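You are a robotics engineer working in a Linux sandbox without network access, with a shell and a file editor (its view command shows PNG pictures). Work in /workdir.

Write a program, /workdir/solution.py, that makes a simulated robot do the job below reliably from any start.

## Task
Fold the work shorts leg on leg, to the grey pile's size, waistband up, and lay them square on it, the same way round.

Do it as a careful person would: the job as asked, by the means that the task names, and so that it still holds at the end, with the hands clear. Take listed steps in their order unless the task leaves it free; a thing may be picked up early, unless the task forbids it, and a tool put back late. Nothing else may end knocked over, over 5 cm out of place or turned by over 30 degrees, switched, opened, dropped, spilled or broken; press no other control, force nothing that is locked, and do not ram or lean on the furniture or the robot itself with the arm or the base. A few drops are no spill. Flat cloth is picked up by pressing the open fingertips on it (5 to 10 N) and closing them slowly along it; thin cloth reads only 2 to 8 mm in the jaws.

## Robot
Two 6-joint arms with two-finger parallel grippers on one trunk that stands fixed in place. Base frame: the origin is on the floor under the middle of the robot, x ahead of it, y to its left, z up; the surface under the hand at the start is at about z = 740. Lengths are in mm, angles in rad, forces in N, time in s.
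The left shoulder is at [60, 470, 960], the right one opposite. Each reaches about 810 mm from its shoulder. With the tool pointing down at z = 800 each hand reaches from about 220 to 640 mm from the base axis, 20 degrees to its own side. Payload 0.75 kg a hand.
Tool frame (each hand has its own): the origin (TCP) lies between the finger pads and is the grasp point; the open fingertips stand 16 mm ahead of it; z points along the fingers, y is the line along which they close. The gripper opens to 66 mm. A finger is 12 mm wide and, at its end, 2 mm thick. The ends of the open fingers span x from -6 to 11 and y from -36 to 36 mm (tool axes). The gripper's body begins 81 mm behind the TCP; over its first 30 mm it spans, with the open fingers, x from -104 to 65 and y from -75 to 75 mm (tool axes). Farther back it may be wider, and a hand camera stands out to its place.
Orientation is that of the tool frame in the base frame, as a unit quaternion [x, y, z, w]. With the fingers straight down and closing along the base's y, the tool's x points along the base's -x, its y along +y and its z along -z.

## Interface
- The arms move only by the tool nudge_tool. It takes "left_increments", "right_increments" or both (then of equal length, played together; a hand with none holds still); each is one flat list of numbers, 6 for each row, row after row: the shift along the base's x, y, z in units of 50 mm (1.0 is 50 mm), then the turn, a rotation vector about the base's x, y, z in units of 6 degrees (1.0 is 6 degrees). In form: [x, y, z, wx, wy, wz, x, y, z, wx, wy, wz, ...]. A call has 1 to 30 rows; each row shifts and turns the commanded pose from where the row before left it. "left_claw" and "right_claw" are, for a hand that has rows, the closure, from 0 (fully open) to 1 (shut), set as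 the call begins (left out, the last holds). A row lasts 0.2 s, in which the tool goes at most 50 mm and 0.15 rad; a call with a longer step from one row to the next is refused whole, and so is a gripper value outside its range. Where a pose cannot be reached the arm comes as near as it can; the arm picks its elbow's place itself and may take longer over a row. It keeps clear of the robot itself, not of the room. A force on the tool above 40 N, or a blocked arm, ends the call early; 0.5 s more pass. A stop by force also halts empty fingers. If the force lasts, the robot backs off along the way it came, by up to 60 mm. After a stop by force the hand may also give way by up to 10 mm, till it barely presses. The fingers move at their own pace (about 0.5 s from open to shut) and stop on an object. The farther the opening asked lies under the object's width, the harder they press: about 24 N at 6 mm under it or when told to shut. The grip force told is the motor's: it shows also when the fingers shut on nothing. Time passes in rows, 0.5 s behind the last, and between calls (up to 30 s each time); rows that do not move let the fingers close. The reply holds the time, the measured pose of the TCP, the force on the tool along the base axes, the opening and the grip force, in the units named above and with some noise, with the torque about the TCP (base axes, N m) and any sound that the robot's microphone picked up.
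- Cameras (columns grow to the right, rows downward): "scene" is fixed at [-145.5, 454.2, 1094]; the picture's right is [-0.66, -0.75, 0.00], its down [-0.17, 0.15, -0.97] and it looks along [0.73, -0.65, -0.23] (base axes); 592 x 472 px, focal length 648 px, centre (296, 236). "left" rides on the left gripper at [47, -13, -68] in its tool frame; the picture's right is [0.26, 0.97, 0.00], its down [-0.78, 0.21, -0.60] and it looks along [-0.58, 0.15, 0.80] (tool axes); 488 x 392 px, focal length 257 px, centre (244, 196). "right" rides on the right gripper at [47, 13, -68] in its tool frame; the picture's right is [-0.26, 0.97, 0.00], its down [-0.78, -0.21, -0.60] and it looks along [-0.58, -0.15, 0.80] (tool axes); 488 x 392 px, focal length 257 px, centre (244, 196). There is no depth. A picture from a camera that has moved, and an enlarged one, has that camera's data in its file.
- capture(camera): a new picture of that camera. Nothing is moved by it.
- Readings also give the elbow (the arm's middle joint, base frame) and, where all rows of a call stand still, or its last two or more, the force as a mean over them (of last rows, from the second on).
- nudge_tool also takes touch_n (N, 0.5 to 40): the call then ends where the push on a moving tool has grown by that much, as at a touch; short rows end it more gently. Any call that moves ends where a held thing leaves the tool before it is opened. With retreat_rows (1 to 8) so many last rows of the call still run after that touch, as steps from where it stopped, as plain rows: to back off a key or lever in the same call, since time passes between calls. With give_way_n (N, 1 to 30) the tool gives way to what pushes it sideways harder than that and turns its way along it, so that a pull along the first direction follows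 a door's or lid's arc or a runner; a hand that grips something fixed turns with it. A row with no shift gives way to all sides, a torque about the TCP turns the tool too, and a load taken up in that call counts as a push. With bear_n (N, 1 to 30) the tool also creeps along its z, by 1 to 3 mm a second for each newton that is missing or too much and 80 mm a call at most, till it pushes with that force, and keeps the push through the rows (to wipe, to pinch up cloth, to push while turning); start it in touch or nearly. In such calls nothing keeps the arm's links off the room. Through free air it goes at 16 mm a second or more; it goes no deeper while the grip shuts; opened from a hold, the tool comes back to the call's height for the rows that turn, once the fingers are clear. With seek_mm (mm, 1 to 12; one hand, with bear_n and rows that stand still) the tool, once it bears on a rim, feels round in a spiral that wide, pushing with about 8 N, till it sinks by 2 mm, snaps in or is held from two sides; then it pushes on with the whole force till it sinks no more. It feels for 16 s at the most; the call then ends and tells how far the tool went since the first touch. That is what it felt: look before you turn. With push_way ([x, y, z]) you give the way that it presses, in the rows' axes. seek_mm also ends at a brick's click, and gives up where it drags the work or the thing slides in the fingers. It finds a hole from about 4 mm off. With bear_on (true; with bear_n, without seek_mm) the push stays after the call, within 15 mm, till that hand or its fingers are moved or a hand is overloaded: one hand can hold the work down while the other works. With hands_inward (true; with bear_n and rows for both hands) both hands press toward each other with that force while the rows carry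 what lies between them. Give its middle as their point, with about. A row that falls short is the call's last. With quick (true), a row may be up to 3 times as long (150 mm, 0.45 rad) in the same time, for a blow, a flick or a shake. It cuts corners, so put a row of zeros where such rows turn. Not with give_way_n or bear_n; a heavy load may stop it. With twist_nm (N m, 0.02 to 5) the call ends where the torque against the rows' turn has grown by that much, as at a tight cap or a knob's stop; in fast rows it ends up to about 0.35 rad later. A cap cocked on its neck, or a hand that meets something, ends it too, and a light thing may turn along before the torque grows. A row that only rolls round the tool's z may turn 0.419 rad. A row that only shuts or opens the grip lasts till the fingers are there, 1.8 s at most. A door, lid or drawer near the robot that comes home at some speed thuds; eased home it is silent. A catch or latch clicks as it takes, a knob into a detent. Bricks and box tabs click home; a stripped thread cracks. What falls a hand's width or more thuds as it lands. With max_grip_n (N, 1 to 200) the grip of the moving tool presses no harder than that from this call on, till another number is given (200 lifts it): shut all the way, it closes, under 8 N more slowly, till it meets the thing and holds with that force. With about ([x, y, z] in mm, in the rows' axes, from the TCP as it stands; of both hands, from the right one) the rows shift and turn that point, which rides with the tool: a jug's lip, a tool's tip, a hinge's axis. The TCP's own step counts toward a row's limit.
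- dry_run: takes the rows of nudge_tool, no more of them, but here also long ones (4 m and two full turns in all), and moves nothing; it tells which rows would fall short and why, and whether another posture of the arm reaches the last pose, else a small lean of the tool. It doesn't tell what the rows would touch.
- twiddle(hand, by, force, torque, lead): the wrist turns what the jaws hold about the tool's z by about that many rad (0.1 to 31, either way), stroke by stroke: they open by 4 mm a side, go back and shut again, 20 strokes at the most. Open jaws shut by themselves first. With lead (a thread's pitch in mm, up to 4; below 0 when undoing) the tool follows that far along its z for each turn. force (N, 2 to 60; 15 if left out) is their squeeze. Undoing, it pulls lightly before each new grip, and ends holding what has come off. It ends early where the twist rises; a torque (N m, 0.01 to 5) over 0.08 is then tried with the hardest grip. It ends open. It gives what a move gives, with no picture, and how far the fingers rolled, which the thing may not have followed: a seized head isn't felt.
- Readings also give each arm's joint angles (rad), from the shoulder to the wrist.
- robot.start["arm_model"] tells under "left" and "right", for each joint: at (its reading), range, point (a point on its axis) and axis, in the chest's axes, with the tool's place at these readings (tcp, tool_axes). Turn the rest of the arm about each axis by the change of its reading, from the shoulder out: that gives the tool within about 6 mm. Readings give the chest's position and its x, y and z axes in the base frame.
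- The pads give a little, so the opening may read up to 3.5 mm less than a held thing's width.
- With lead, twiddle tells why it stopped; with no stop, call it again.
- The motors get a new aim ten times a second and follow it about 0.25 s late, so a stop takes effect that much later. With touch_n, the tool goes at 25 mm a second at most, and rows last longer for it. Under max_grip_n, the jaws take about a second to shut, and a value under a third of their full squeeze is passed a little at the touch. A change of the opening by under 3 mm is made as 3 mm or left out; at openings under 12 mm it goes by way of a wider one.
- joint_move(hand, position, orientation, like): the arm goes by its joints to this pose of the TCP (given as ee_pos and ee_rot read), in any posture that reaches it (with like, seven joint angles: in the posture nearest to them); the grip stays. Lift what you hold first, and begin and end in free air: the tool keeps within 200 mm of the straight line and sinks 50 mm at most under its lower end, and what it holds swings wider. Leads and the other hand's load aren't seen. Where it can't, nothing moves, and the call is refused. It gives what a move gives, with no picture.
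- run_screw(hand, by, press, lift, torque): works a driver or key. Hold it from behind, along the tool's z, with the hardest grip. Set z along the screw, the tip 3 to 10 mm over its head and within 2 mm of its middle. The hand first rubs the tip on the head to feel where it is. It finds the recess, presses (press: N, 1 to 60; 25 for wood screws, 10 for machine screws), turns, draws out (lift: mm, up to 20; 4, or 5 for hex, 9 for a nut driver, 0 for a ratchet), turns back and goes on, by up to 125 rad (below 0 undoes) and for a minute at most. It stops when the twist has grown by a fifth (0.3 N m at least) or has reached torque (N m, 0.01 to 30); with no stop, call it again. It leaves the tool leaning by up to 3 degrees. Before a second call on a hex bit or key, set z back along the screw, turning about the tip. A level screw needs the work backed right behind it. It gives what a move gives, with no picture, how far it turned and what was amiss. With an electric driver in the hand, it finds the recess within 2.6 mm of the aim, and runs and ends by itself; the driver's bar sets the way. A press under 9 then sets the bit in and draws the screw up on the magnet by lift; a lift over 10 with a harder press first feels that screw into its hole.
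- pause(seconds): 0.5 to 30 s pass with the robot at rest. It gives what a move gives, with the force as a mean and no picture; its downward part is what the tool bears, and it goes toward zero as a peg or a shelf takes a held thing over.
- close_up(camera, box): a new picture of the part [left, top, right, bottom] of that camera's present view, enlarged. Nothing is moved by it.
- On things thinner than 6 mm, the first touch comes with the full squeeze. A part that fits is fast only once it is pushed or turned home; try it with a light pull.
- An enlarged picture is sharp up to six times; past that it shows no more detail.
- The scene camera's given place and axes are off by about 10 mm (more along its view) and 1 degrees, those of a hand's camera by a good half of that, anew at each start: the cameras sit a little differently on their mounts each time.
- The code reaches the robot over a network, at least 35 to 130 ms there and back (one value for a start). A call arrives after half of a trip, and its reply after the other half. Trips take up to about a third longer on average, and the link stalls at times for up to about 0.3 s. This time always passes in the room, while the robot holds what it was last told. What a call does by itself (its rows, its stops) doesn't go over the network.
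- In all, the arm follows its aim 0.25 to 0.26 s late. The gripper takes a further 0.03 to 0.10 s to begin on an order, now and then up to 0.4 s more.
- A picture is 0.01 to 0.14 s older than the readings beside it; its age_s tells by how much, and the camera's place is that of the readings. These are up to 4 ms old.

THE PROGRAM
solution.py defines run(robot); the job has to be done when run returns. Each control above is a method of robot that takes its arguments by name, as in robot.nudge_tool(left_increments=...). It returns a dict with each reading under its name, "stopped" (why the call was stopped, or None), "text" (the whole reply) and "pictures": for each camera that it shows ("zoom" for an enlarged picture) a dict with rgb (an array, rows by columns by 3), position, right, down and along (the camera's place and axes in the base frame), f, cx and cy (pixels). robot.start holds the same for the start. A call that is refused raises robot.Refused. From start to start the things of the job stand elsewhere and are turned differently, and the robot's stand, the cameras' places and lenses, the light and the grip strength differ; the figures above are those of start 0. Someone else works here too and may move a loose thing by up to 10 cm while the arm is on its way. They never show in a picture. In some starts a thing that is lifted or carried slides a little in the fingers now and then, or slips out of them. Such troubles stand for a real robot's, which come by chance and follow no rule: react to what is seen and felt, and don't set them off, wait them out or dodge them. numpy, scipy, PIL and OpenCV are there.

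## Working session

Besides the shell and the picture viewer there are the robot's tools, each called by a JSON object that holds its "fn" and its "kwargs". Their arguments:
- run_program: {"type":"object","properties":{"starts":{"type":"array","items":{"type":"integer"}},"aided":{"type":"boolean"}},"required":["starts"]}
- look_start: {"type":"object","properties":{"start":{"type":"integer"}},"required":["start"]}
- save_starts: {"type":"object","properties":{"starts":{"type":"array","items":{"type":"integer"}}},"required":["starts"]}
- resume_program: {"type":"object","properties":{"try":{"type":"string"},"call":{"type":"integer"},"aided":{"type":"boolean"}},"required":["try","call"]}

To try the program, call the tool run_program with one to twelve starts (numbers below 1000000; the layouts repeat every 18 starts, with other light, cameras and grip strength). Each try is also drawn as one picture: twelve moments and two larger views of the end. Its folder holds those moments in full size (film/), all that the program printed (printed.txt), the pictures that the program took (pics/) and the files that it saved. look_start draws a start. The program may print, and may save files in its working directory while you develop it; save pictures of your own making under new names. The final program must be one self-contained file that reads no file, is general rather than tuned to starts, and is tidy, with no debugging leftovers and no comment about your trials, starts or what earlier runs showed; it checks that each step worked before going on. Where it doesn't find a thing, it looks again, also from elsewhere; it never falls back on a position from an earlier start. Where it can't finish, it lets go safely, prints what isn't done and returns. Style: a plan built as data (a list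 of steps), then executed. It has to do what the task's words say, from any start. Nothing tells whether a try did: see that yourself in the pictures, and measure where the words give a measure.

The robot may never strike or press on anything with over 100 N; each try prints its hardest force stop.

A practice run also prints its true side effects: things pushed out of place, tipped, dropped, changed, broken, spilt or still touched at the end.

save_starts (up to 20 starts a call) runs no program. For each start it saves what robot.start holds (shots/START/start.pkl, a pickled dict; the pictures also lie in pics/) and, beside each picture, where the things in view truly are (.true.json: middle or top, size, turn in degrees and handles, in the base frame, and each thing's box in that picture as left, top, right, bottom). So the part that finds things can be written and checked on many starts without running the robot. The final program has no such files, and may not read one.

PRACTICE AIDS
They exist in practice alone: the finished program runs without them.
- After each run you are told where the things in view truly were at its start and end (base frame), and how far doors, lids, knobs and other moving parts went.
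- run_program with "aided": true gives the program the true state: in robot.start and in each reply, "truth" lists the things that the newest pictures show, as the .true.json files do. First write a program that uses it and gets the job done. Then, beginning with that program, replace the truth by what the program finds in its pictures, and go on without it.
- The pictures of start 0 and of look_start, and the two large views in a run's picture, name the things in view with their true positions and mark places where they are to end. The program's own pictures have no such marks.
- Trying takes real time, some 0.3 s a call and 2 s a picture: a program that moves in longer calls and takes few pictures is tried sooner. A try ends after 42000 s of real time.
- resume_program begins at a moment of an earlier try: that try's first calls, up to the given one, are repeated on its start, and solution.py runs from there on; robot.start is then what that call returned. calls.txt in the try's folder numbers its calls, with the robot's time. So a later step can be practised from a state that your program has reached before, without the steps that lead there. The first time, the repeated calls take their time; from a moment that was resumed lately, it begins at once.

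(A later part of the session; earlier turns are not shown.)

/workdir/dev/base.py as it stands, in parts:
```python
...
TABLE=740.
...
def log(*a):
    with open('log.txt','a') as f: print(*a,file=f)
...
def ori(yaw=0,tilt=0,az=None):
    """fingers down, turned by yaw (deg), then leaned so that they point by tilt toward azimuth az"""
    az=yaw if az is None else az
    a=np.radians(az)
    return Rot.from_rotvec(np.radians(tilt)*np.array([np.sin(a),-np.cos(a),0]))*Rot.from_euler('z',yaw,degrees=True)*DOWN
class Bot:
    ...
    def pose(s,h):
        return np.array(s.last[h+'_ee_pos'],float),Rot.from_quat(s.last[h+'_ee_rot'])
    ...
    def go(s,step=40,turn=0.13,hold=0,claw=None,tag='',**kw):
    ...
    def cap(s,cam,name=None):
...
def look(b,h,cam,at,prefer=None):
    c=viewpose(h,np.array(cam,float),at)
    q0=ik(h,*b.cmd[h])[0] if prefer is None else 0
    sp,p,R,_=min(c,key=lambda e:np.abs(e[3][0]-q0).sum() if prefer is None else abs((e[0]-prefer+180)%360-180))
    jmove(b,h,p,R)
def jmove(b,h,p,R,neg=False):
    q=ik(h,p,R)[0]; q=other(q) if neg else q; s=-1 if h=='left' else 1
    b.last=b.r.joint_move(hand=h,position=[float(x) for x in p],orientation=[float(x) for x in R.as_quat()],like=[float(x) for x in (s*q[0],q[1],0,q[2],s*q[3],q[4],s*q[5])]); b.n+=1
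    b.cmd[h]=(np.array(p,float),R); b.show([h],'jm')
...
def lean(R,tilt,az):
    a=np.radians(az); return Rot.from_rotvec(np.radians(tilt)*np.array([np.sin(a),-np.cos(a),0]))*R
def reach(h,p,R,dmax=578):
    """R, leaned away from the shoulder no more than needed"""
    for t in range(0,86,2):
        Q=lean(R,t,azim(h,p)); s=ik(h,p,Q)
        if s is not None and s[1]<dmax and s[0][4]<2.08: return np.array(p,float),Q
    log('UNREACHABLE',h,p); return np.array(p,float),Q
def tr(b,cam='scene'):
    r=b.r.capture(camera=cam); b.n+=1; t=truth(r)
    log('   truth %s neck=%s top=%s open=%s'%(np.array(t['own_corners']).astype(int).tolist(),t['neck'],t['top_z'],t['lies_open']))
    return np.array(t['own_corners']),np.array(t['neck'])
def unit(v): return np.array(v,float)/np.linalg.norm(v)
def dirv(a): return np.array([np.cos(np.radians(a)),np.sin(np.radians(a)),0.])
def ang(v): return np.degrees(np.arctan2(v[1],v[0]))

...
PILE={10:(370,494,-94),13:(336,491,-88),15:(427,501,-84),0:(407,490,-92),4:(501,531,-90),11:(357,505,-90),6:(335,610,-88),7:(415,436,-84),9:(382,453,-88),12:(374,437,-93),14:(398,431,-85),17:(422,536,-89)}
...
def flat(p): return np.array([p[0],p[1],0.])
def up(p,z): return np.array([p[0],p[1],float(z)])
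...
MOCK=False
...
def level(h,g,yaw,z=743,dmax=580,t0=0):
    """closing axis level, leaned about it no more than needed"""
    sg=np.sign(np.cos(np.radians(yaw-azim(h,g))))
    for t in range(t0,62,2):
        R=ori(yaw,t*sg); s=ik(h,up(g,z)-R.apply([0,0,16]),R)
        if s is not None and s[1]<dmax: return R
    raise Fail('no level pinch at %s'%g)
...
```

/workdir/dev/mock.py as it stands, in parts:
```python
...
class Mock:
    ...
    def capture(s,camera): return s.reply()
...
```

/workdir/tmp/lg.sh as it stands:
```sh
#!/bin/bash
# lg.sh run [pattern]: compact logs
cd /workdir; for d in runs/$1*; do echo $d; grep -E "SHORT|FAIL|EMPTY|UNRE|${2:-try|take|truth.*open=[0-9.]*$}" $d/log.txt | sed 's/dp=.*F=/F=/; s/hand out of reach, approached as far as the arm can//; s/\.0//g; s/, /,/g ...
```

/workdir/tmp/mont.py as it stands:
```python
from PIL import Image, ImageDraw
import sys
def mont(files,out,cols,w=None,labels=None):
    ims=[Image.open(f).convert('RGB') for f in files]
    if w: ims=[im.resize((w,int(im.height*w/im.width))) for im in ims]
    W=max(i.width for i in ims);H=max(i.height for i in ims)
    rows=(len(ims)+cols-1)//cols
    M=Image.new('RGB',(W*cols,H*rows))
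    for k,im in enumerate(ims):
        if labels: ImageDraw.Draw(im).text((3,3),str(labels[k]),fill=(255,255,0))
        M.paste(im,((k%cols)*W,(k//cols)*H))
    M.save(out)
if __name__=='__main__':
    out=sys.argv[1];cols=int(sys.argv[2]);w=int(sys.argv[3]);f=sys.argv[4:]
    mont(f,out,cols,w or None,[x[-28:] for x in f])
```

```bash
cd /workdir && N=22 tmp/lg.sh 020 "shut|try|skew|slid |roll .*tip|level|truth.*open=[0-9.]*$"; f=""; for k in 10 13 15 11; do p=$(ls runs/020_start$k/pics/*right.png | grep -v /000); f="$f $(echo "$p" | head -2) $(echo "$p" | tail -1)"; done; python3 tmp/mont.py tmp/m1.png 6 330 $f
```

```text
runs/020_start10
    [[185,-317,746],[185,317,746],[665,198,747],[664,-195,750]] neck=[665,0,743] top=757 open=1
   roll 6.5 tip [229.7  84.6 748.3]
   SHORT ['right : row 3 (row 3: joint 2 at its end (1 is at the shoulder); short by 1 mm and 07 rad)']
   roll -1.8 tip [229.6  83.6 746.9]
   level 1.1785421270312957
   roll 0.7 tip [229.9  84.4 745.1]
   slid -62.53620624146911
   roll -0.4 tip [226.5 -26.  744.8] [225. -30.   0.]
#15 shut t=22.9 right p=[229.8 -22.6 760.5] F=[-1.1 -3.3  7.7] w=2.6 g=19.8 
#16 try t=24.1 right p=[227.5 -29.3 782.9] F=[ 1.9  2.3 -2.2] w=2.6 g=20 
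    [[182,-311,743],[105,97,729],[562,191,745],[648,-178,749]] neck=[603,1,742] top=923 open=0.83
FAIL one leg
runs/020_start11
    [[185,-317,746],[185,317,746],[665,198,747],[664,-195,750]] neck=[665,0,743] top=757 open=1
   roll 6.2 tip [229.9  83.8 740.9]
   SHORT ['right : row 3 (row 3: joint 2 at its end (1 is at the shoulder); short by 1 mm and 07 rad)']
   roll -1.9 tip [230.8  83.4 738. ]
   level -0.2834002381689116
   roll -0.8 tip [230.9  83.8 737.1]
   slid -49.3225114963812
   roll -0.7 tip [226.6 -19.4 738.2] [225. -24.   0.]
#15 shut t=24.7 right p=[230.2 -17.2 753.8] F=[ 0.6 -0.1 10.2] w=2.5 g=7.5 
#16 try t=25.9 right p=[227.4 -23.6 772.6] F=[ 1.1  2.9 -3.2] w=2.5 g=7.3 
    [[174,-296,742],[102,91,732],[559,191,747],[644,-177,749]] neck=[598,1,742] top=927 open=0.82
FAIL one leg
runs/020_start13
    [[185,-317,746],[185,317,746],[665,198,747],[664,-195,750]] neck=[665,0,743] top=757 open=1
   roll 6.2 tip [229.2  83.1 737.1]
   SHORT ['right : row 2 (row 2: joint 2 at its end (1 is at the shoulder); short by 0 mm and 0 rad)']
   roll -1.5 tip [229.9  83.6 734.1]
   level -0.19017694357191717
   roll -0.5 tip [230.   83.7 733.2]
   slid -60.880753564260786
   roll -1 tip [226.7 -25.7 735.3] [225. -30.   0.]
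#15 shut t=23.3 right p=[228.9 -24.  750.7] F=[-0.4 -0.7  8.4] w=0 g=22.6 
#16 try t=24.5 right p=[226.2 -29.8 773.9] F=[ 1.   2.8 -2.8] w=0 g=22.8 
FAIL empty
runs/020_start15
    [[185,-317,746],[185,317,746],[665,198,747],[664,-195,750]] neck=[665,0,743] top=757 open=1
   roll 6.5 tip [231.1  83.4 746. ]
   SHORT ['right : row 3 (row 3: joint 2 at its end (1 is at the shoulder); short by 1 mm and 07 rad)']
   roll -2.1 tip [230.8  82.7 742.9]
   level -0.4029476552085658
   roll -0.8 tip [231.   82.9 741.9]
   slid -75.12092485877895
   roll -1.2 tip [227.3 -32.7 742.3] [225. -37.   0.]
#15 shut t=22.6 right p=[230.4 -32.3 758.1] F=[-0.4 -0.4  8.6] w=4.6 g=20.5 
#16 try t=23.8 right p=[228.1 -39.2 779.6] F=[ 1.   2.8 -2. ] w=4.6 g=20.3 
    [[105,-84,749],[113,77,739],[569,189,745],[564,-198,750]] neck=[605,-6,742] top=929 open=0.69
    [[117,-19,749],[155,14,744],[523,189,745],[523,-193,750]] neck=[570,-3,742] top=975 open=0.57
skew 0 g [548.   -2.4   0. ]
#27 shut t=37.5 left p=[535.6  -3.8 758.9] F=[-2.3  2.8  8.4] w=4.6 g=33.1 
#28 try t=38.3 left p=[533.1  -1.5 759.6] F=[ 5.2 -6.4  1.2] w=4.2 g=32.9 
    [[369,-277,832],[406,-233,828],[654,75,785],[711,38,787]] neck=[716,102,951] top=1086 open=0.17
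    [[359,-184,756],[354,-159,741],[677,158,741],[715,154,750]] neck=[620,293,741] top=773 open=0.49
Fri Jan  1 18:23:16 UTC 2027
```

View /workdir/tmp/m1.png

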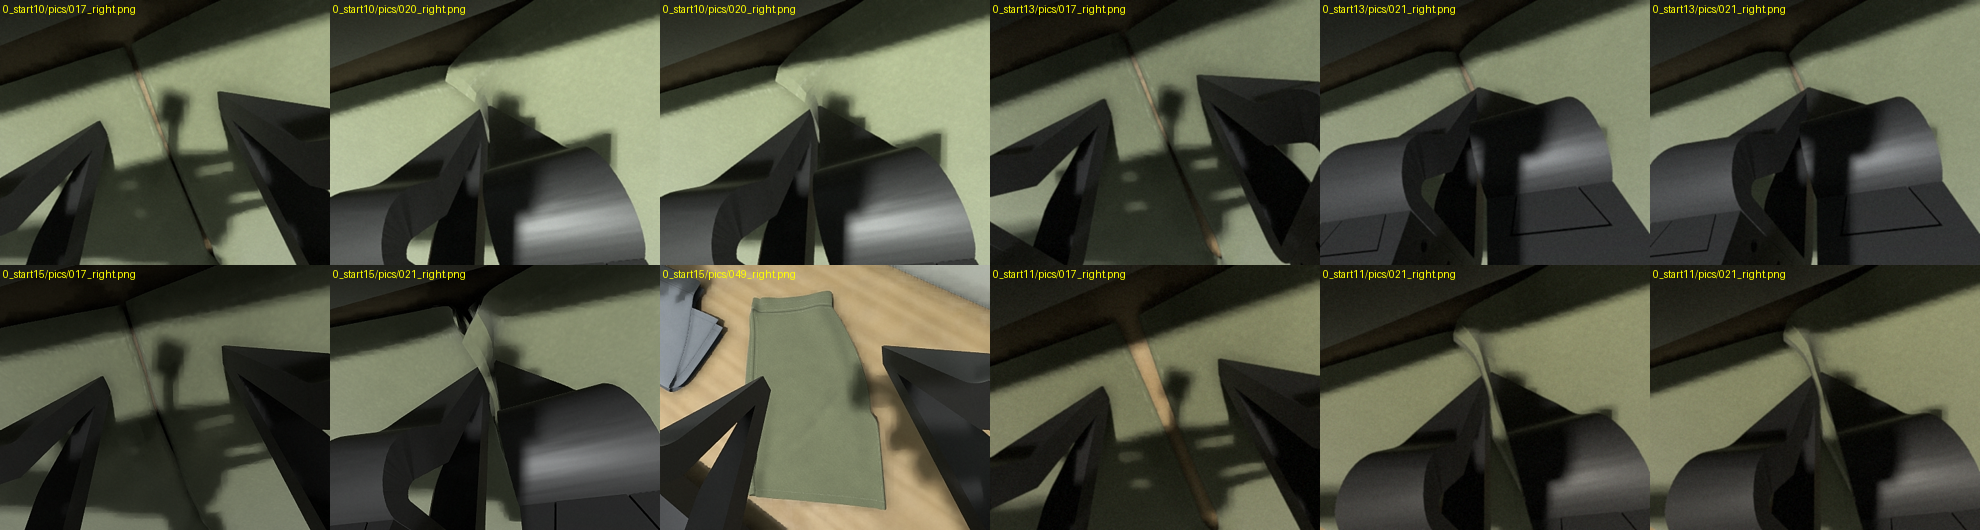

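```bash
cd /workdir
cat runs/007_start10/log.txt | cut -c1-120 | head -20; python3 tmp/mont.py tmp/m1.png 4 480 runs/007_start1[03]/pics/0{10,13,16}_right.png runs/020_start15/pics/021_right.png runs/020_start15/pics/049_right.png
```

```text
#1 jm t=2.4 right p=[ 423.2 -449.3 1096. ] dp=[  4.   -0.7 -10.4] dr=[-0.1  1.7 -0. ] F=[ 3.7 -1.1 -0.9] w=65.9 g=0.1 
#2 above t=4.4 left p=[400.1   4.2 827. ] dp=[ 0.7  4.2 -2. ] dr=[0.2 0.4 0.1] F=[-2.9  5.2 -1. ] w=65.9 g=0.1 
#3 near t=5.8 left p=[397.    2.2 768.3] dp=[-2.4  2.2  4.3] dr=[-0.1  0.1  0.2] F=[ 0.3 -0.4  0.7] w=65.9 g=0.1 
#4 bear t=8.8 left p=[397.9   0.8 758.2] dp=[-1.5  0.8 -5.8] dr=[-0.6 -0.3  0.2] F=[-2.4  3.8  8.9] w=65.9 g=0.1 
#5 shut t=12.1 left p=[397.5  -1.6 758.5] dp=[-1.9 -1.6 -5.5] dr=[-1.1 -0.6  0.1] F=[ 2.6 -5.7  8.5] w=9.6 g=19.3 
   truth [[190, -303, 744], [192, 294, 749], [652, 195, 747], [656, -195, 749]] c=[422.0, -3.0, 743.0] neck=[665.0, 0.0,
#7 lift t=14.0 left p=[396.4   4.2 879.2] dp=[ -1.1   5.8 -29.3] dr=[1.4 1.  0.1] F=[ 0.7  0.4 -3.2] w=9.3 g=18.3 
   truth [[169, -229, 746], [176, 238, 752], [626, 184, 755], [628, -176, 755]] c=[416.0, 3.0, 764.0] neck=[620.0, 4.0, 
#10 lift t=16.7 left p=[ 402.7   30.5 1050.3] dp=[  2.7   0.5 -29.7] dr=[1.5 1.7 0.1] F=[ 1.  -0.3 -4.4] w=9.3 g=18.6 
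   truth [[272, -38, 743], [268, 107, 742], [477, 137, 752], [488, -81, 747]] c=[403.0, 31.0, 851.0] neck=[414.0, 28.0, 
#13 lay t=21.3 left p=[398.8 268.9 775.2] dp=[-1.2 -1.1  0.2] dr=[-0.9 -0.3  0. ] F=[ 1.1 -1.8  1.9] w=9.3 g=19.0 
   truth [[296, -43, 746], [272, 174, 742], [479, 170, 743], [516, -15, 763]] c=[400.0, 120.0, 763.0] neck=[442.0, 58.0,
#16  t=23.0 left p=[398.8 271.6 773.2] dp=[-1.2  1.6 -1.8] dr=[-0.7 -0.1  0. ] F=[-0.7 -0.1  0.2] w=33.3 g=0.1 
#17  t=25.0 left p=[397.  349.4 985.8] dp=[ -3.   -0.6 -14.2] dr=[-0.5  1.5  0. ] F=[-0.1  0.  -1.3] w=33.3 g=0.0 
#18 jm t=27.7 left p=[ 402.3  147.5 1148.2] dp=[  1.7  -1.  -18.1] dr=[1.7 1.6 0.1] F=[-0.5  0.  -1.7] w=33.3 g=0.1 
#19  t=28.9 left p=[ 402.3  147.2 1149.8] dp=[  1.7  -1.3 -16.5] dr=[1.6 1.5 0. ] F=[-0.3 -0.4 -2.5] w=65.9 g=0.0 
   truth [[294, -43, 745], [272, 174, 742], [480, 169, 744], [516, -20, 760]] c=[400.0, 117.0, 763.0] neck=[442.0, 56.0,
```

View /workdir/tmp/m1.png

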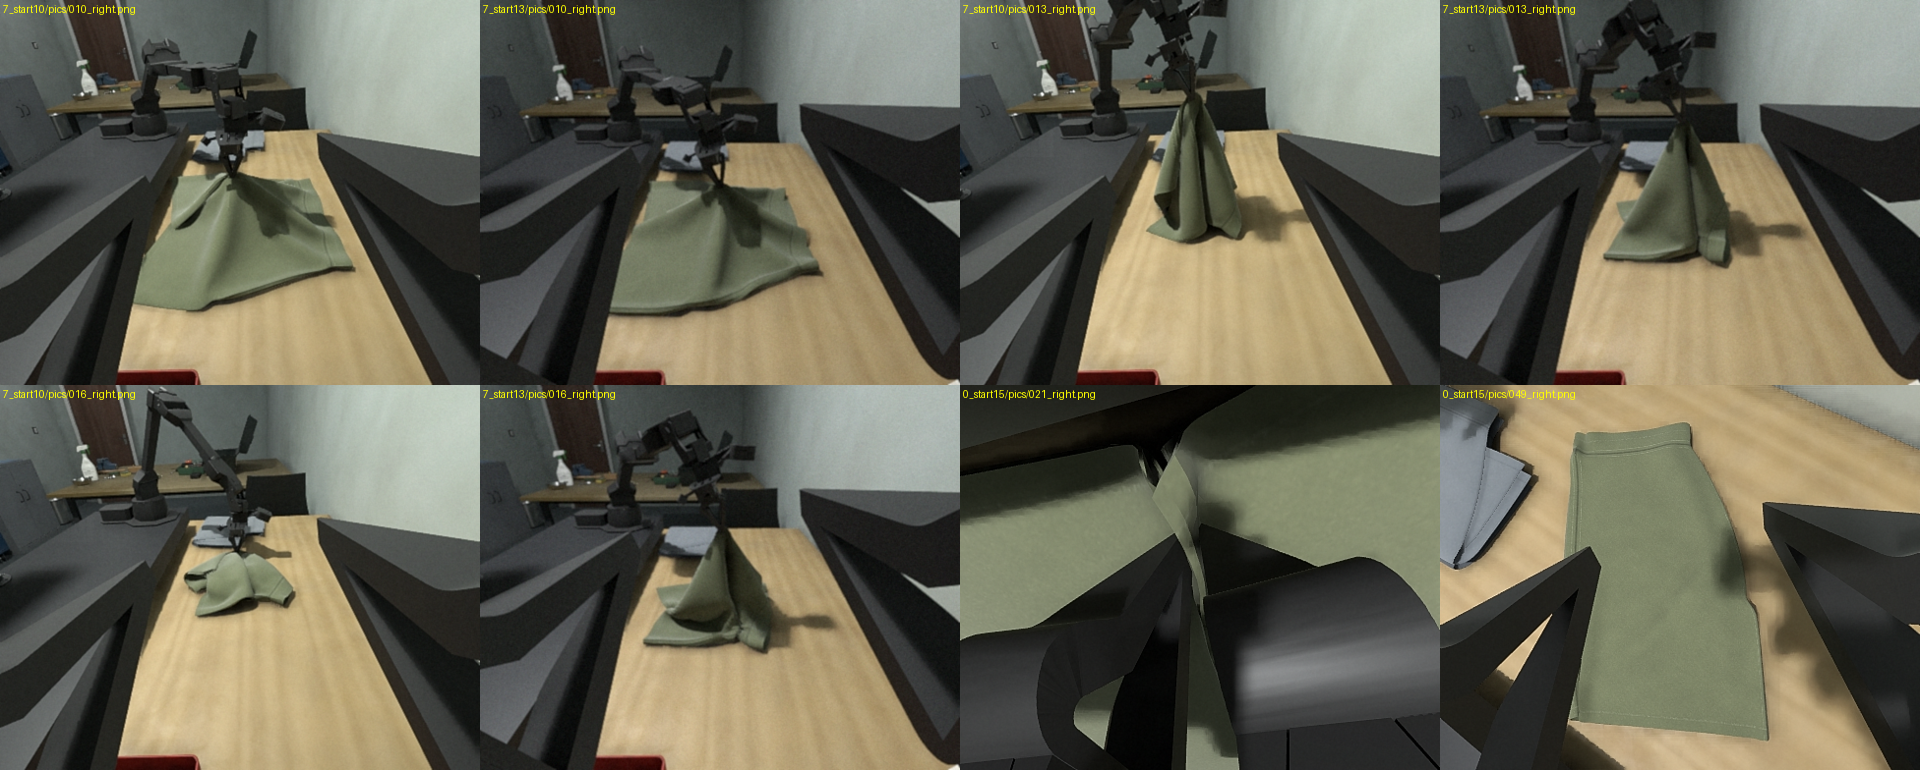

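```bash
cd /workdir && tail -3 runs/020_start15/calls.txt; cat >> dev/base.py <<'EOF'
L='left'; Rt='right'
def tipof(b,h): p,R=b.pose(h); return p+R.apply([0,0,16])
def pinch2(b,G,force=8,claw=0,z0=TABLE+5,grip=60):
    """G: hand -> (point, R); both at once"""
    P={h:(up(g,z0+3)-R.apply([0,0,16]),R) for h,(g,R) in G.items()}
    b.go(**{h:reach(h,p+[0,0,60],R,592) for h,(p,R) in P.items()},claw=claw,tag='above')
    b.go(**{h:(p+[0,0,5],R) for h,(p,R) in P.items()},step=20,tag='near')
    b.go(**{h:b.cmd[h] for h in G},hold=11,bear_n=force,push_way=[0,0,-1],tag='bear')
    b.go(**{h:b.cmd[h] for h in G},hold=5,bear_n=force,push_way=[0,0,-1],claw=1,max_grip_n=grip,tag='shut')
    for h in G: b.cmd[h]=(b.pose(h)[0],G[h][1])
EOF
cat > dev/e16.py <<'EOF'
@guard
def run(robot):
    b=Bot(robot); c,neck=tr(b); px,py,pa=PILE[15]; pa+=90
    if MOCK: c=np.array([[350,-169,756],[345,-149,741],[664,177,741],[703,171,752.]]); neck=np.array([601,326,753.])
    a=29.; e=dirv(a); m=dirv(a-90); A=flat(neck)-e*272
    gl=A+m*24; gr=A+m*258; span=234
    RL=level(L,gl,a-90,t0=14); RR=level(Rt,gr,a+90,t0=30)
    jmove(b,L,up(gl,900),RL); jmove(b,Rt,*reach(Rt,up(gr,880),RR,590))
    pinch2(b,{L:(gl,RL),Rt:(gr,RR)}); b.cap(L); b.cap(Rt)
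    def both(pl,z,o,zr=None):
        pr=flat(pl)+dirv(o-90)*span
        return reach(L,up(pl,z),ori(o-90,14),585),reach(Rt,up(pr,zr or z),ori(o+90,30),585)
    def move(ws,**kw): b.go(left=[w[0] for w in ws],right=[w[1] for w in ws],**kw)
    move([both(gl,800,a)],step=15,tag='try'); move([both(gl+e*20,920,a),both(gl+e*40,1060,a)],step=25,hold=3,tag='lift'); tr(b)
    o=-35; E=np.array([515.,375,0]); d=dirv(o)
    move([both((gl+E+d*230)/2,1060,0),both(E+d*250,1060,o)],step=25,hold=4,tag='carry'); tr(b)
    move([both(E+d*250,1025,o),both(E+d*170,945,o),both(E+d*85,870,o),both(E,805,o,785)],step=18,tag='lay'); tr(b)
    b.go(right=b.cmd[Rt],claw=0.4,hold=2,tag='open'); p,R=b.cmd[Rt]
    b.go(right=reach(Rt,p+[-10,-25,90],R,592),step=20); b.go(right=reach(Rt,[330,20,980],ori(90,30)),claw=0)
    look(b,Rt,[420,130,1130],[470,400,760],prefer=-90); b.cap(Rt)
    T=np.array([px,py,0.])+dirv(pa)*-134+dirv(pa+90)*134
    M=T+dirv(pa-8)*185
    b.go(left=[(up((E+M)/2,803),ori(-90-35,14)),(up(M,803),ori(-90-30,14))],step=15,tag='drag'); b.cap(Rt)
    b.go(left=[(up(T,803),ori(-90+pa,14))],step=15,tag='drag'); b.cap(Rt)
    b.go(left=b.cmd[L],claw=0.5,hold=2,tag='open'); p,R=b.cmd[L]
    b.go(left=[(p+[-20,0,3],R),(p+[-20,0,120],R)],step=15); b.go(left=b.cmd[L],claw=0,hold=1); b.cap(Rt)
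    look(b,L,[px,py,1150],[px,py+30,770],prefer=180); b.cap(L)
EOF
cat dev/base.py dev/e16.py > solution.py; python3 dev/mock.py 15
```

```text
39 57.2 s nudge_tool
40 60.8 s joint_move
41 60.9 s capture
start 15
FAIL no level pinch at [488.2 -31.5   0. ]
  time 0 calls 1
```

```bash
cd /workdir && sed -i 's/RR=level(Rt,gr,a+90,t0=30)/RR=level(Rt,gr,a+78,t0=30)/; s/ori(o+90,30),585)/ori(o+78,30),585)/' dev/e16.py && cat dev/base.py dev/e16.py > solution.py; Q=1 python3 dev/mock.py 15
```

```text
start 15
4 right [491. -39. 822.] [0.63, 0.97, 0.89, 0.54, 1.16, -1.43]
5 right [491. -39. 767.] [0.63, 1.06, 0.9, 0.57, 1.07, -1.49]
6 right [491. -39. 767.] [0.63, 1.06, 0.9, 0.57, 1.07, -1.49]
7 right [491. -39. 767.] [0.63, 1.06, 0.9, 0.57, 1.07, -1.49]
10 right [488. -32. 800.] [0.64, 1.02, 0.87, 0.55, 1.12, -1.43]
11 right [ 523.  -12. 1060.] [0.61, 0.7, 0.74, 0.64, 1.12, -1.49]
13 right [ 586.   40. 1060.] [0.77, 0.78, 0.74, -0.03, 0.51, 0.04]
15 right [381. 183. 785.] [1.18, 1.18, 0.74, -0.55, 0.44, 0.86]
17 right [381. 183. 785.] [1.18, 1.18, 0.74, -0.55, 0.44, 0.86]
18 right [371. 158. 875.] [1.17, 0.89, 1.01, -0.52, 0.46, 0.83]
19 right [330.  20. 980.] [0.97, 0.43, 1.32, 0.35, 0.97, -0.74]
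22 left [465. 614. 803.] [0.41, 0.62, 1.57, -0.16, 1.16, 2.58]
24 left [280. 620. 803.] [0.75, 0.2, 2.32, -0.28, 0.78, 2.43]
26 left [280. 620. 803.] [0.75, 0.2, 2.32, -0.28, 0.78, 2.43]
27 left [260. 620. 923.] [0.79, -0.14, 2.23, -0.2, 1.22, 2.35]
28 left [260. 620. 923.] [0.79, -0.14, 2.23, -0.2, 1.22, 2.35]
  time 50 calls 31
```

{"fn": "resume_program", "kwargs": {"try": "020_start15", "call": 40, "aided": true}}

```text
start 15: the program ran to its end; ended at 117 s after 31 calls; force stops 0; side effects: none; picture: runs/021_start15/film.png
truly, at the start (base frame, mm): work shorts middle [423.0, 0.0, 743.0], its own corners (two of the hem, then the upper outer ends) [[185.0, -317.0, 746.0], [185.0, 317.0, 746.0], [665.0, 198.0, 747.0], [664.0, -195.0, 750.0]], the middle of its top edge [665.0, 0.0, 743.0], 100% lying open; scrap tray middle [280.0, -420.0, 756.0], turned -90.0 degrees; folded shorts middle [427.0, 501.0, 764.0], turned -84.0 degrees
truly, at the end (base frame, mm): work shorts middle [392.0, 517.0, 762.0], its own corners (two of the hem, then the upper outer ends) [[402.0, 298.0, 741.0], [448.0, 532.0, 741.0], [539.0, 488.0, 741.0], [543.0, 422.0, 749.0]], the middle of its top edge [534.0, 611.0, 760.0], 34% lying open; folded shorts middle [323.0, 597.0, 748.0], turned -84.0 degrees; folded shorts middle [189.0, 696.0, 763.0], turned -94.0 degrees
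```

```bash
cd /workdir && N=30 tmp/lg.sh 021 "shut|try|lift|lay|drag|truth.*open=[0-9.]*$"
```

```text
runs/021_start15
    [[350,-169,756],[345,-149,741],[664,177,741],[703,171,752]] neck=[601,326,753] top=763 open=0.52
#7 shut t=72.7 left p=[374.1 177.2 762.2] F=[-1.1  0.6  9.6] w=6.1 g=24.2 
#7 shut t=72.7 right p=[489.6 -36.5 763.5] F=[-2.1 -1.1  9.2] w=3.4 g=33 
#10 try t=74 left p=[366.2 179.  784.1] F=[ 1.1  0.2 -2.7] w=5.3 g=22.5 
#10 try t=74 right p=[482.6 -41.7 772. ] F=[ 1.2  1.2 -1.7] w=3.4 g=33 
#11 lift t=77.4 left p=[ 405.6  189.4 1039.7] F=[ 0.2  0.  -4.6] w=5.3 g=22.2 
#11 lift t=77.4 right p=[ 524.8  -13.  1026. ] F=[ 3.5  2.2 -1.4] w=3 g=33.1 
    [[524,-14,843],[379,74,741],[472,121,741],[541,96,750]] neck=[434,243,769] top=1044 open=0.13
    [[598,62,873],[631,229,741],[719,156,741],[702,42,782]] neck=[803,185,788] top=1059 open=0.15
#15 lay t=87.1 left p=[511.3 369.  796.5] F=[ 7.1 -3.1  1. ] w=5.3 g=21.9 
#15 lay t=87.1 right p=[382.3 173.5 773.7] F=[-1.3 -5.3  2. ] w=3 g=32.7 
    [[485,112,742],[615,257,741],[685,160,741],[646,82,751]] neck=[731,252,760] top=805 open=0.33
#22 drag t=99.4 left p=[462.6 601.3 797. ] F=[-1.5 -4.5  0.6] w=5.3 g=21.5 
#24 drag t=102.7 left p=[281.4 616.2 799.5] F=[5.2 0.7 0. ] w=5.3 g=21.5 
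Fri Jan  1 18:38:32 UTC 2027
```

View /workdir/runs/021_start15/film.png

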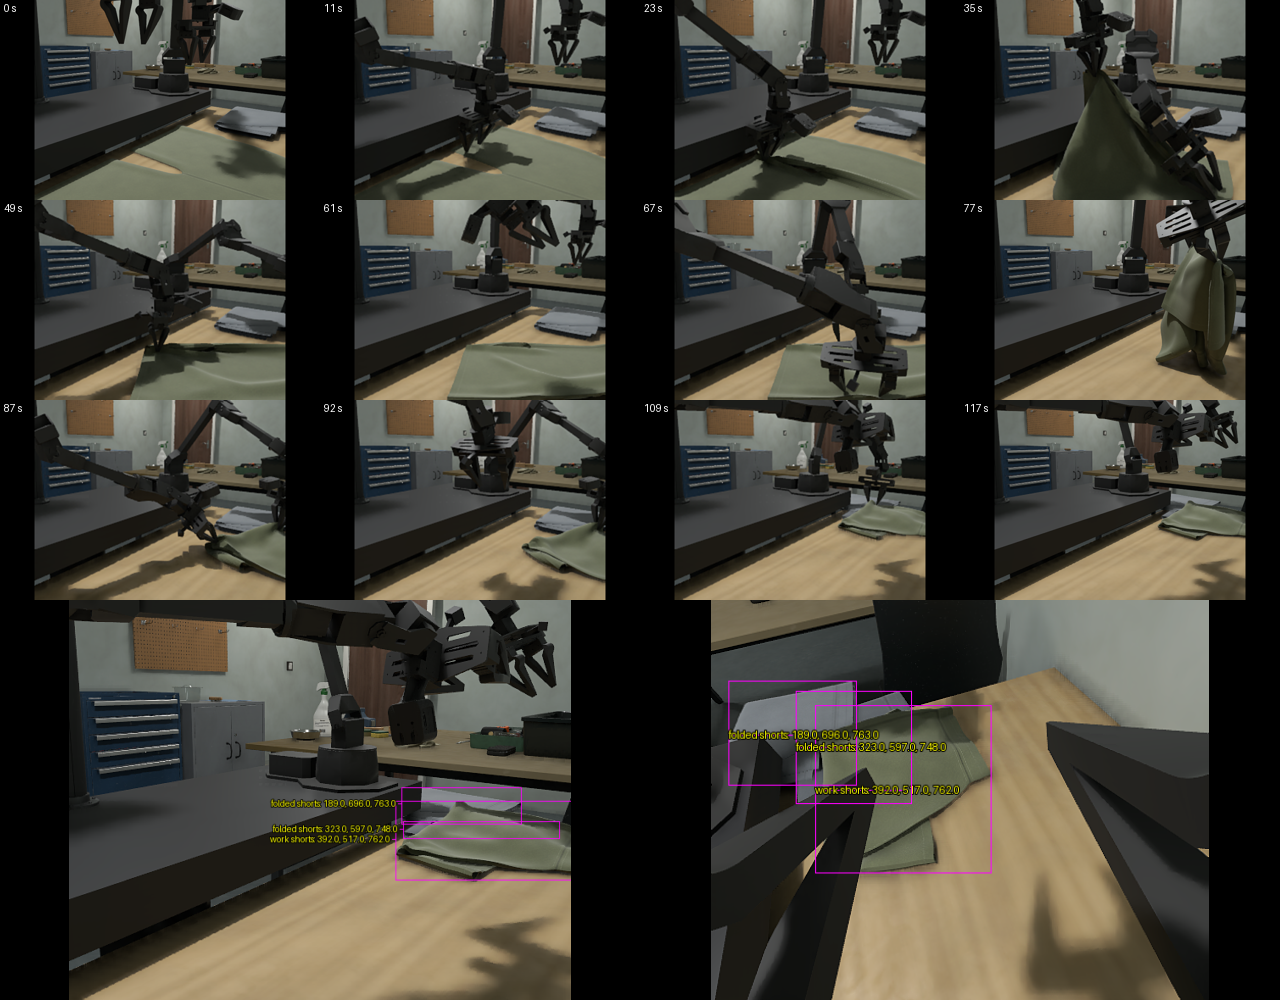

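```bash
cd /workdir
ls runs/021_start15/pics/*.png | grep -v scene; python3 tmp/mont.py tmp/m1.png 3 560 $(ls runs/021_start15/pics/*.png | grep -v scene | head -6)
```

```text
runs/021_start15/pics/061_left.png
runs/021_start15/pics/062_right.png
runs/021_start15/pics/076_right.png
runs/021_start15/pics/079_right.png
runs/021_start15/pics/081_right.png
runs/021_start15/pics/086_right.png
runs/021_start15/pics/089_left.png
```

View /workdir/tmp/m1.png

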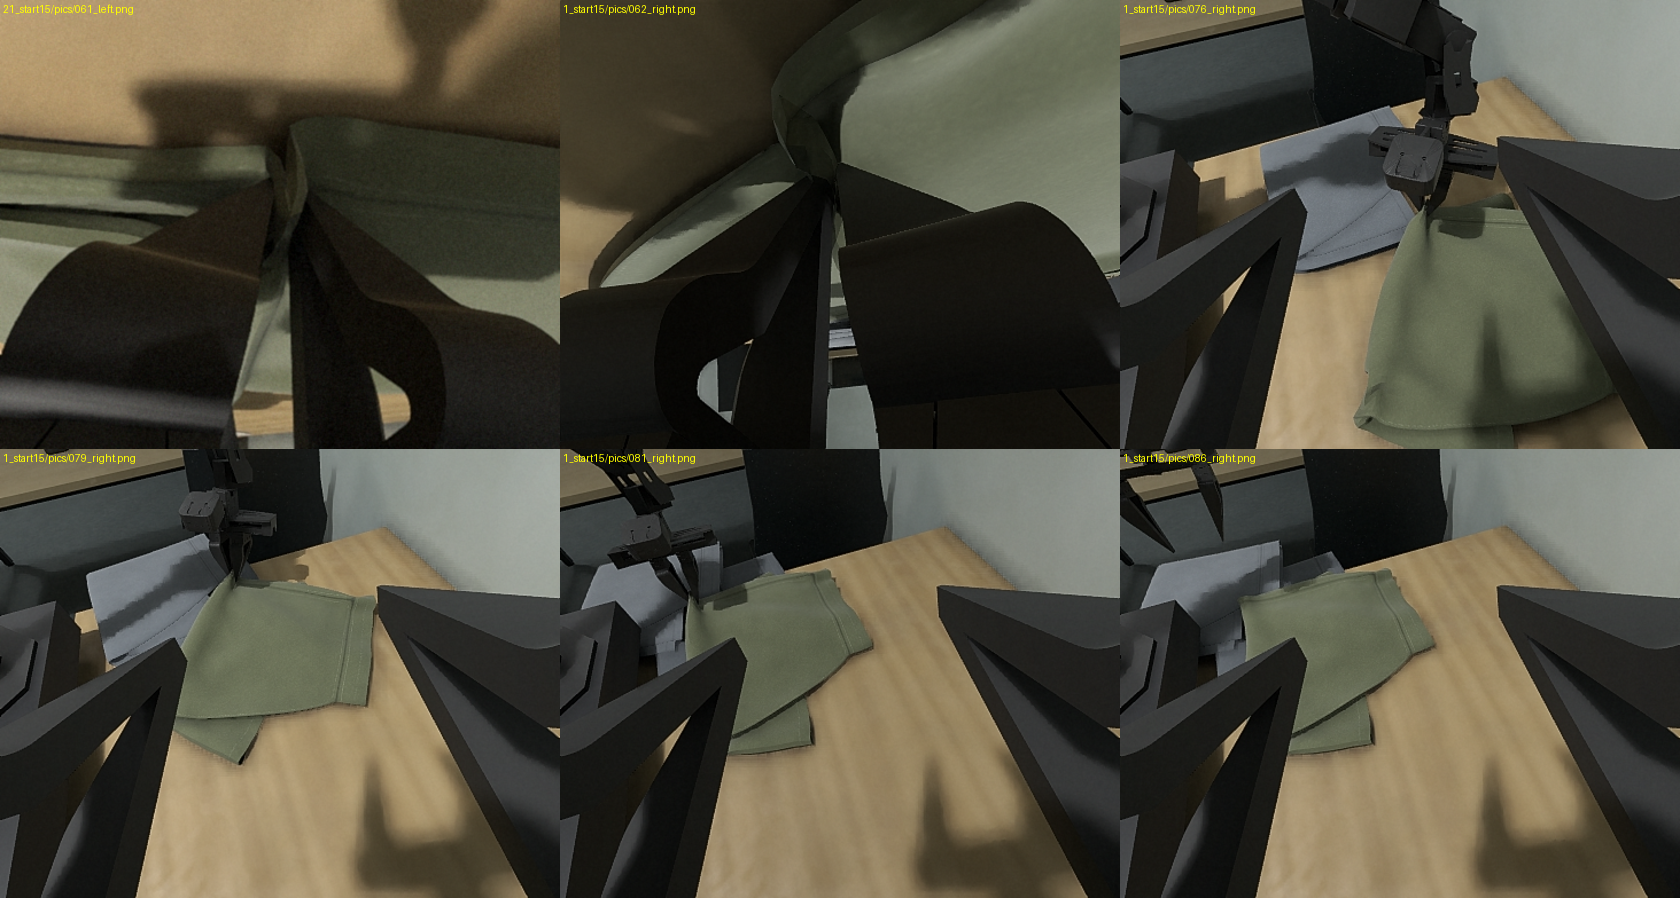

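```bash
cd /workdir && cat >> dev/base.py <<'EOF'
def piles(b,cam):
    r=b.r.capture(camera=cam); b.n+=1
    P=sorted([t for t in r.get('truth',[]) if t['name']=='folded shorts'],key=lambda t:-t['centre'][2])
    log('   piles',[(t['centre'],t['yaw']) for t in P]); return [(flat(t['centre']),t['yaw']+90) for t in P]
def rz(a): return Rot.from_euler('z',a,degrees=True)
def shove(b,c0,a0,c1,a1,side,half=158,leanby=25):
    """left hand pushes the pile from pose 0 to pose 1; side=+1: from its +y side"""
    th=np.radians(a1-a0); chord=c1-c0; Ln=np.linalg.norm(chord)*(1 if abs(th)<1e-3 else th/2/np.sin(th/2))
    v=rz(-a0-np.degrees(th)/2).apply(unit(chord)); off=np.clip(v[0]/v[1]*side*half+115**2*th/Ln/v[1],-95,95)
    log('   shove dir %.0f off %.0f len %.0f'%(ang(v),off,Ln))
    def at(s,gap=0,z=746):
        a=a0+np.degrees(th)*s; c=c0+rz(a0+np.degrees(th)*s/2).apply(v)*Ln*s*np.sinc(th*s/2/np.pi)
        R=ori(a-90*side,leanby); g=c+rz(a).apply([off,side*(half+6+gap),0])
        return up(g,z)-R.apply([0,0,16]),R
    jmove(b,L,*at(0,25,860)); b.go(left=at(0,25,750),claw=0,step=30)
    b.go(left=b.cmd[L],hold=7,bear_n=3,push_way=[0,0,-1],tag='bear')
    b.go(left=[at(0,0,750)]+[at(s,0,750) for s in (.25,.5,.75,1)],step=14,hold=2,bear_n=3,push_way=[0,0,-1],tag='shove')
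    b.cmd[L]=(b.pose(L)[0],b.cmd[L][1])
    b.go(left=[at(1,25,750),at(1,25,870)],step=25)
EOF
cat > dev/e17.py <<'EOF'
@guard
def run(robot):
    b=Bot(robot); c,neck=tr(b); px,py,pa=PILE[15]; pa+=90; P0=np.array([px,py,0.])
    if MOCK: c=np.array([[350,-169,756],[345,-149,741],[664,177,741],[703,171,752.]]); neck=np.array([601,326,753.])
    a=29.; e=dirv(a); m=dirv(a-90); A=flat(neck)-e*272
    gr=A+m*270; RR=level(Rt,gr,a)
    jmove(b,Rt,*reach(Rt,up(gr,860),RR,590)); b.cap(Rt)
    pinch2(b,{Rt:(gr,RR)},force=9); b.cap(Rt)
    def rpose(t,o,ln):
        R=lean(ori(o),ln,o+90); return reach(Rt,t-R.apply([0,0,16]),R,588)
    b.go(right=rpose(up(gr+m*10,772),a,30),step=10,tag='try'); tr(b)
    D=dirv(a-100)*165
    b.go(right=rpose(up(gr+m*10+D,770),a,30),step=15,tag='tow'); c,neck=tr(b)
    if MOCK: neck=neck*0+[601,326,0]+D
    P1=np.array([400.,270,0]); a1=-20
    shove(b,P0,pa,P1,a1,1)
    look(b,L,[400,330,1120],[420,180,760],prefer=-90); P=piles(b,L)
    if not MOCK: P1,a1=P[0]
    A=flat(neck)-e*272 if MOCK else A+D+m*-5
    gl=A+m*24; RL=level(L,gl,a-90,t0=14)
    jmove(b,L,*reach(L,up(gl,860),RL,590)); b.cap(L); pinch2(b,{L:(gl,RL)},claw=0.3); b.cap(L)
    span=np.linalg.norm(flat(tipof(b,L)-tipof(b,Rt)))+5; log('span',span)
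    def both(tl,z,o):
        tr_=flat(tl)+dirv(o-90)*span; R=ori(o-90,14)
        return reach(L,up(tl,z)-R.apply([0,0,16]),R,585),rpose(up(tr_,z),o,50)
    def move(ws,**kw): b.go(left=[w[0] for w in ws],right=[w[1] for w in ws],**kw)
    move([both(gl,790,a)],step=15,tag='try'); move([both(gl,920,a),both(gl,1090,a)],step=25,hold=3,tag='lift'); tr(b)
    d=dirv(a1); E=P1-d*122+dirv(a1+90)*134
    move([both(E+d*262,1090,a1)],step=20,hold=6,tag='carry'); tr(b)
    move([both(E+d*262,1052,a1),both(E+d*175,965,a1),both(E+d*88,878,a1),both(E,800,a1)],step=15,tag='lay'); tr(b)
    b.go(right=b.cmd[Rt],claw=0.75,hold=2,tag='open'); p,R=b.cmd[Rt]; m=dirv(a1-90)
    b.go(right=[reach(Rt,p+m*55+[0,0,15],R,592),reach(Rt,p+m*90+[0,0,90],R,592)],step=15)
    b.go(left=b.cmd[L],claw=0.6,hold=2,tag='open'); p,R=b.cmd[L]
    b.go(left=[(p-d*25+[0,0,3],R),(p-d*25+[0,0,120],R)],step=15); b.go(left=b.cmd[L],right=reach(Rt,[330,-150,1000],ori(0)),claw=0,hold=1)
    look(b,L,P1+[0,60,1120],P1+[0,0,770],prefer=-90); P=piles(b,L); tr(b)
    if not MOCK: P1,a1=P[-1]
    shove(b,P1,a1,P0+[-6,5,0],pa-3,-1)
    look(b,L,P0+[0,0,1150],P0+[0,30,770],prefer=180); piles(b,L); tr(b)
EOF
cat dev/base.py dev/e17.py > solution.py; python3 dev/mock.py 15; grep -E "shove dir|span" tmp/log.txt
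```

```text
start 15
  call 32: right platform [258.4 173.3 829.8]
  call 32: right wrist singular [237.7 180.9 810.3]
  call 34: right wrist singular [237.7 180.9 810.3]
  call 34: right platform [237.7 180.9 810.3]
  call 35: right wrist singular [233.  167.9 814. ]
  call 35: right platform [233.  167.9 814. ]
  call 35: right joint jump [218.9 129.2 825.3] [1.34, 0.75, 1.5, -1.34, 0.09, 2.99] [1.34, 0.71, 1.58, -1.67, 0.09, -2.97]
  call 35: right joint limit [216.9 123.7 837.8] [1.34, 0.66, 1.61, -1.54, 0.09, -3.1]
  call 38: right joint jump [222.3  65.5 912.7] [1.35, 0.46, 1.72, -0.84, 0.13, 2.49] [1.29, 0.38, 1.75, -0.11, 0.25, 1.69]
  call 42: hands near 16 [362.9  75.2 874.5] [ 330. -150. 1000.]
  time 88 calls 49
   shove dir -90 off 25 len 235
span 261.0000000000001
   shove dir 93 off 32 len 239
```

```bash
cd /workdir && sed -i 's/D=dirv(a-100)\*165/D=dirv(a-100)*200/; s/P1=np.array(\[400.,270,0\]); a1=-20/P1=np.array([428.,272,0]); a1=-20/; s/rpose(up(tr_,z),o,50)/rpose(up(tr_,z),o,38)/; s/right=reach(Rt,\[330,-150,1000\],ori(0))/right=reach(Rt,[330,-300,1000],ori(0))/' dev/e17.py && cat dev/base.py dev/e17.py > solution.py; python3 dev/mock.py 15; grep -E "shove dir|span" tmp/log.txt
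```

```text
start 15
  call 35: right platform [261.8 172.2 816.4]
  time 90 calls 49
   shove dir -83 off 6 len 231
span 260.9999999999999
   shove dir 100 off 51 len 236
```

{"fn": "resume_program", "kwargs": {"try": "020_start15", "call": 40, "aided": true}}

```text
start 15: the program ran to its end; ended at 146 s after 49 calls; force stops 0; side effects: none; picture: runs/022_start15/film.png
truly, at the start (base frame, mm): work shorts middle [423.0, 0.0, 743.0], its own corners (two of the hem, then the upper outer ends) [[185.0, -317.0, 746.0], [185.0, 317.0, 746.0], [665.0, 198.0, 747.0], [664.0, -195.0, 750.0]], the middle of its top edge [665.0, 0.0, 743.0], 100% lying open; scrap tray middle [280.0, -420.0, 756.0], turned -90.0 degrees; folded shorts middle [427.0, 501.0, 764.0], turned -84.0 degrees
truly, at the end (base frame, mm): work shorts middle [437.0, 559.0, 774.0], its own corners (two of the hem, then the upper outer ends) [[421.0, 304.0, 741.0], [485.0, 575.0, 785.0], [600.0, 632.0, 741.0], [601.0, 409.0, 746.0]], the middle of its top edge [614.0, 593.0, 777.0], 46% lying open; scrap tray middle [280.0, -420.0, 756.0], turned -90.0 degrees; folded shorts middle [450.0, 498.0, 764.0], turned -94.0 degrees; folded shorts middle [443.0, 491.0, 748.0], turned -98.0 degrees; worn gear middle [305.0, -560.0, 782.0], turned -90.0 degrees; ratchet cover middle [305.0, -573.0, 780.0], turned -90.0 degrees; new pawl middle [469.0, -619.0, 761.0], turned -55.0 degrees
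```

```bash
cd /workdir && N=40 tmp/lg.sh 022 "shut|try|lift|lay|tow|shove|piles|span|truth.*open=[0-9.]*$"; python3 tmp/mont.py tmp/m1.png 4 480 $(ls runs/022_start15/pics/*.png | grep -v scene) $(ls runs/022_start15/pics/*scene.png | sed -n '4,8p')
```

```text
runs/022_start15
    [[350,-169,756],[345,-149,741],[664,177,741],[703,171,752]] neck=[601,326,753] top=763 open=0.52
#7 shut t=71.5 right p=[487.9 -36.7 759.4] F=[-5.  -3.4 10. ] w=4.6 g=32.9 
#9 try t=73.2 right p=[501.  -64.7 773. ] F=[-5. -3.  0.] w=4.6 g=33.8 
    [[380,-193,747],[343,-153,741],[664,177,741],[711,139,749]] neck=[614,295,758] top=779 open=0.52
#11 tow t=76.6 right p=[ 567.4 -249.5  773.3] F=[-6.4 -0.5  1. ] w=4.6 g=33.2 
    [[442,-372,743],[340,-168,741],[668,173,741],[791,-64,751]] neck=[703,98,745] top=778 open=0.69
   shove dir -83 off 6 len 231
#16 shove t=88 left p=[490.8 436.7 759.2] F=[-3.   3.2  5. ] w=65.4 g=0.1 
   piles [([380,293,764],-110),([376,300,748],-112)]
#25 shut t=101.3 left p=[435.8  -9.5 763.7] F=[-0.9  2.5  8.4] w=6.5 g=19.8 
span 267.8647961738535
#27 try t=102.6 left p=[430.9  -3.8 778. ] F=[ 4.6 -6.  -2.1] w=6.1 g=19.2 
#27 try t=102.6 right p=[ 568.7 -252.4  791.3] F=[-5.9  0.8  0.2] w=4.6 g=32.6 
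#28 lift t=106.4 left p=[ 436.8  -11.5 1069. ] F=[ 0.7 -0.5 -3. ] w=6.1 g=18.4 
#28 lift t=106.4 right p=[ 578.7 -257.8 1072.7] F=[ 1.7  0.8 -2.1] w=4.2 g=32.8 
    [[603,-331,917],[462,-91,870],[427,3,766],[602,-198,798]] neck=[488,-60,778] top=1071 open=0.14
    [[418,52,934],[525,336,884],[580,435,795],[518,143,812]] neck=[574,320,803] top=1090 open=0.14
   SHORT ["right : row 29 (row 29: the arm would meet the robot's body; short by 11 mm and 0 rad)"]
#32 lay t=118.9 left p=[314.5 461.7 809.9] F=[ 1.9 -2.   1. ] w=4.9 g=33.4 short
#32 lay t=118.9 right p=[230.7 185.9 805.9] F=[-0.9 -3.4  0.9] w=4.2 g=32.8 short
    [[293,107,741],[433,357,785],[575,411,741],[501,163,747]] neck=[563,339,778] top=816 open=0.45
   SHORT ["right : row 1 (row 1: the arm would meet the robot's body; short by 14 mm and 0 rad)"]
   piles [([380,293,764],-110),([376,300,748],-112)]
    [[298,112,741],[434,357,785],[575,412,741],[501,163,747]] neck=[563,340,777] top=802 open=0.47
   shove dir 87 off 19 len 213
#45 shove t=142.8 left p=[444.  325.7 756.6] F=[ 1.3 -5.   5.4] w=66.1 g=0 
   piles [([450,498,764],-94),([443,491,748],-98)]
    [[421,304,741],[485,575,785],[600,632,741],[601,409,746]] neck=[614,593,777] top=802 open=0.46
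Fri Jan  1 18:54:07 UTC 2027
```

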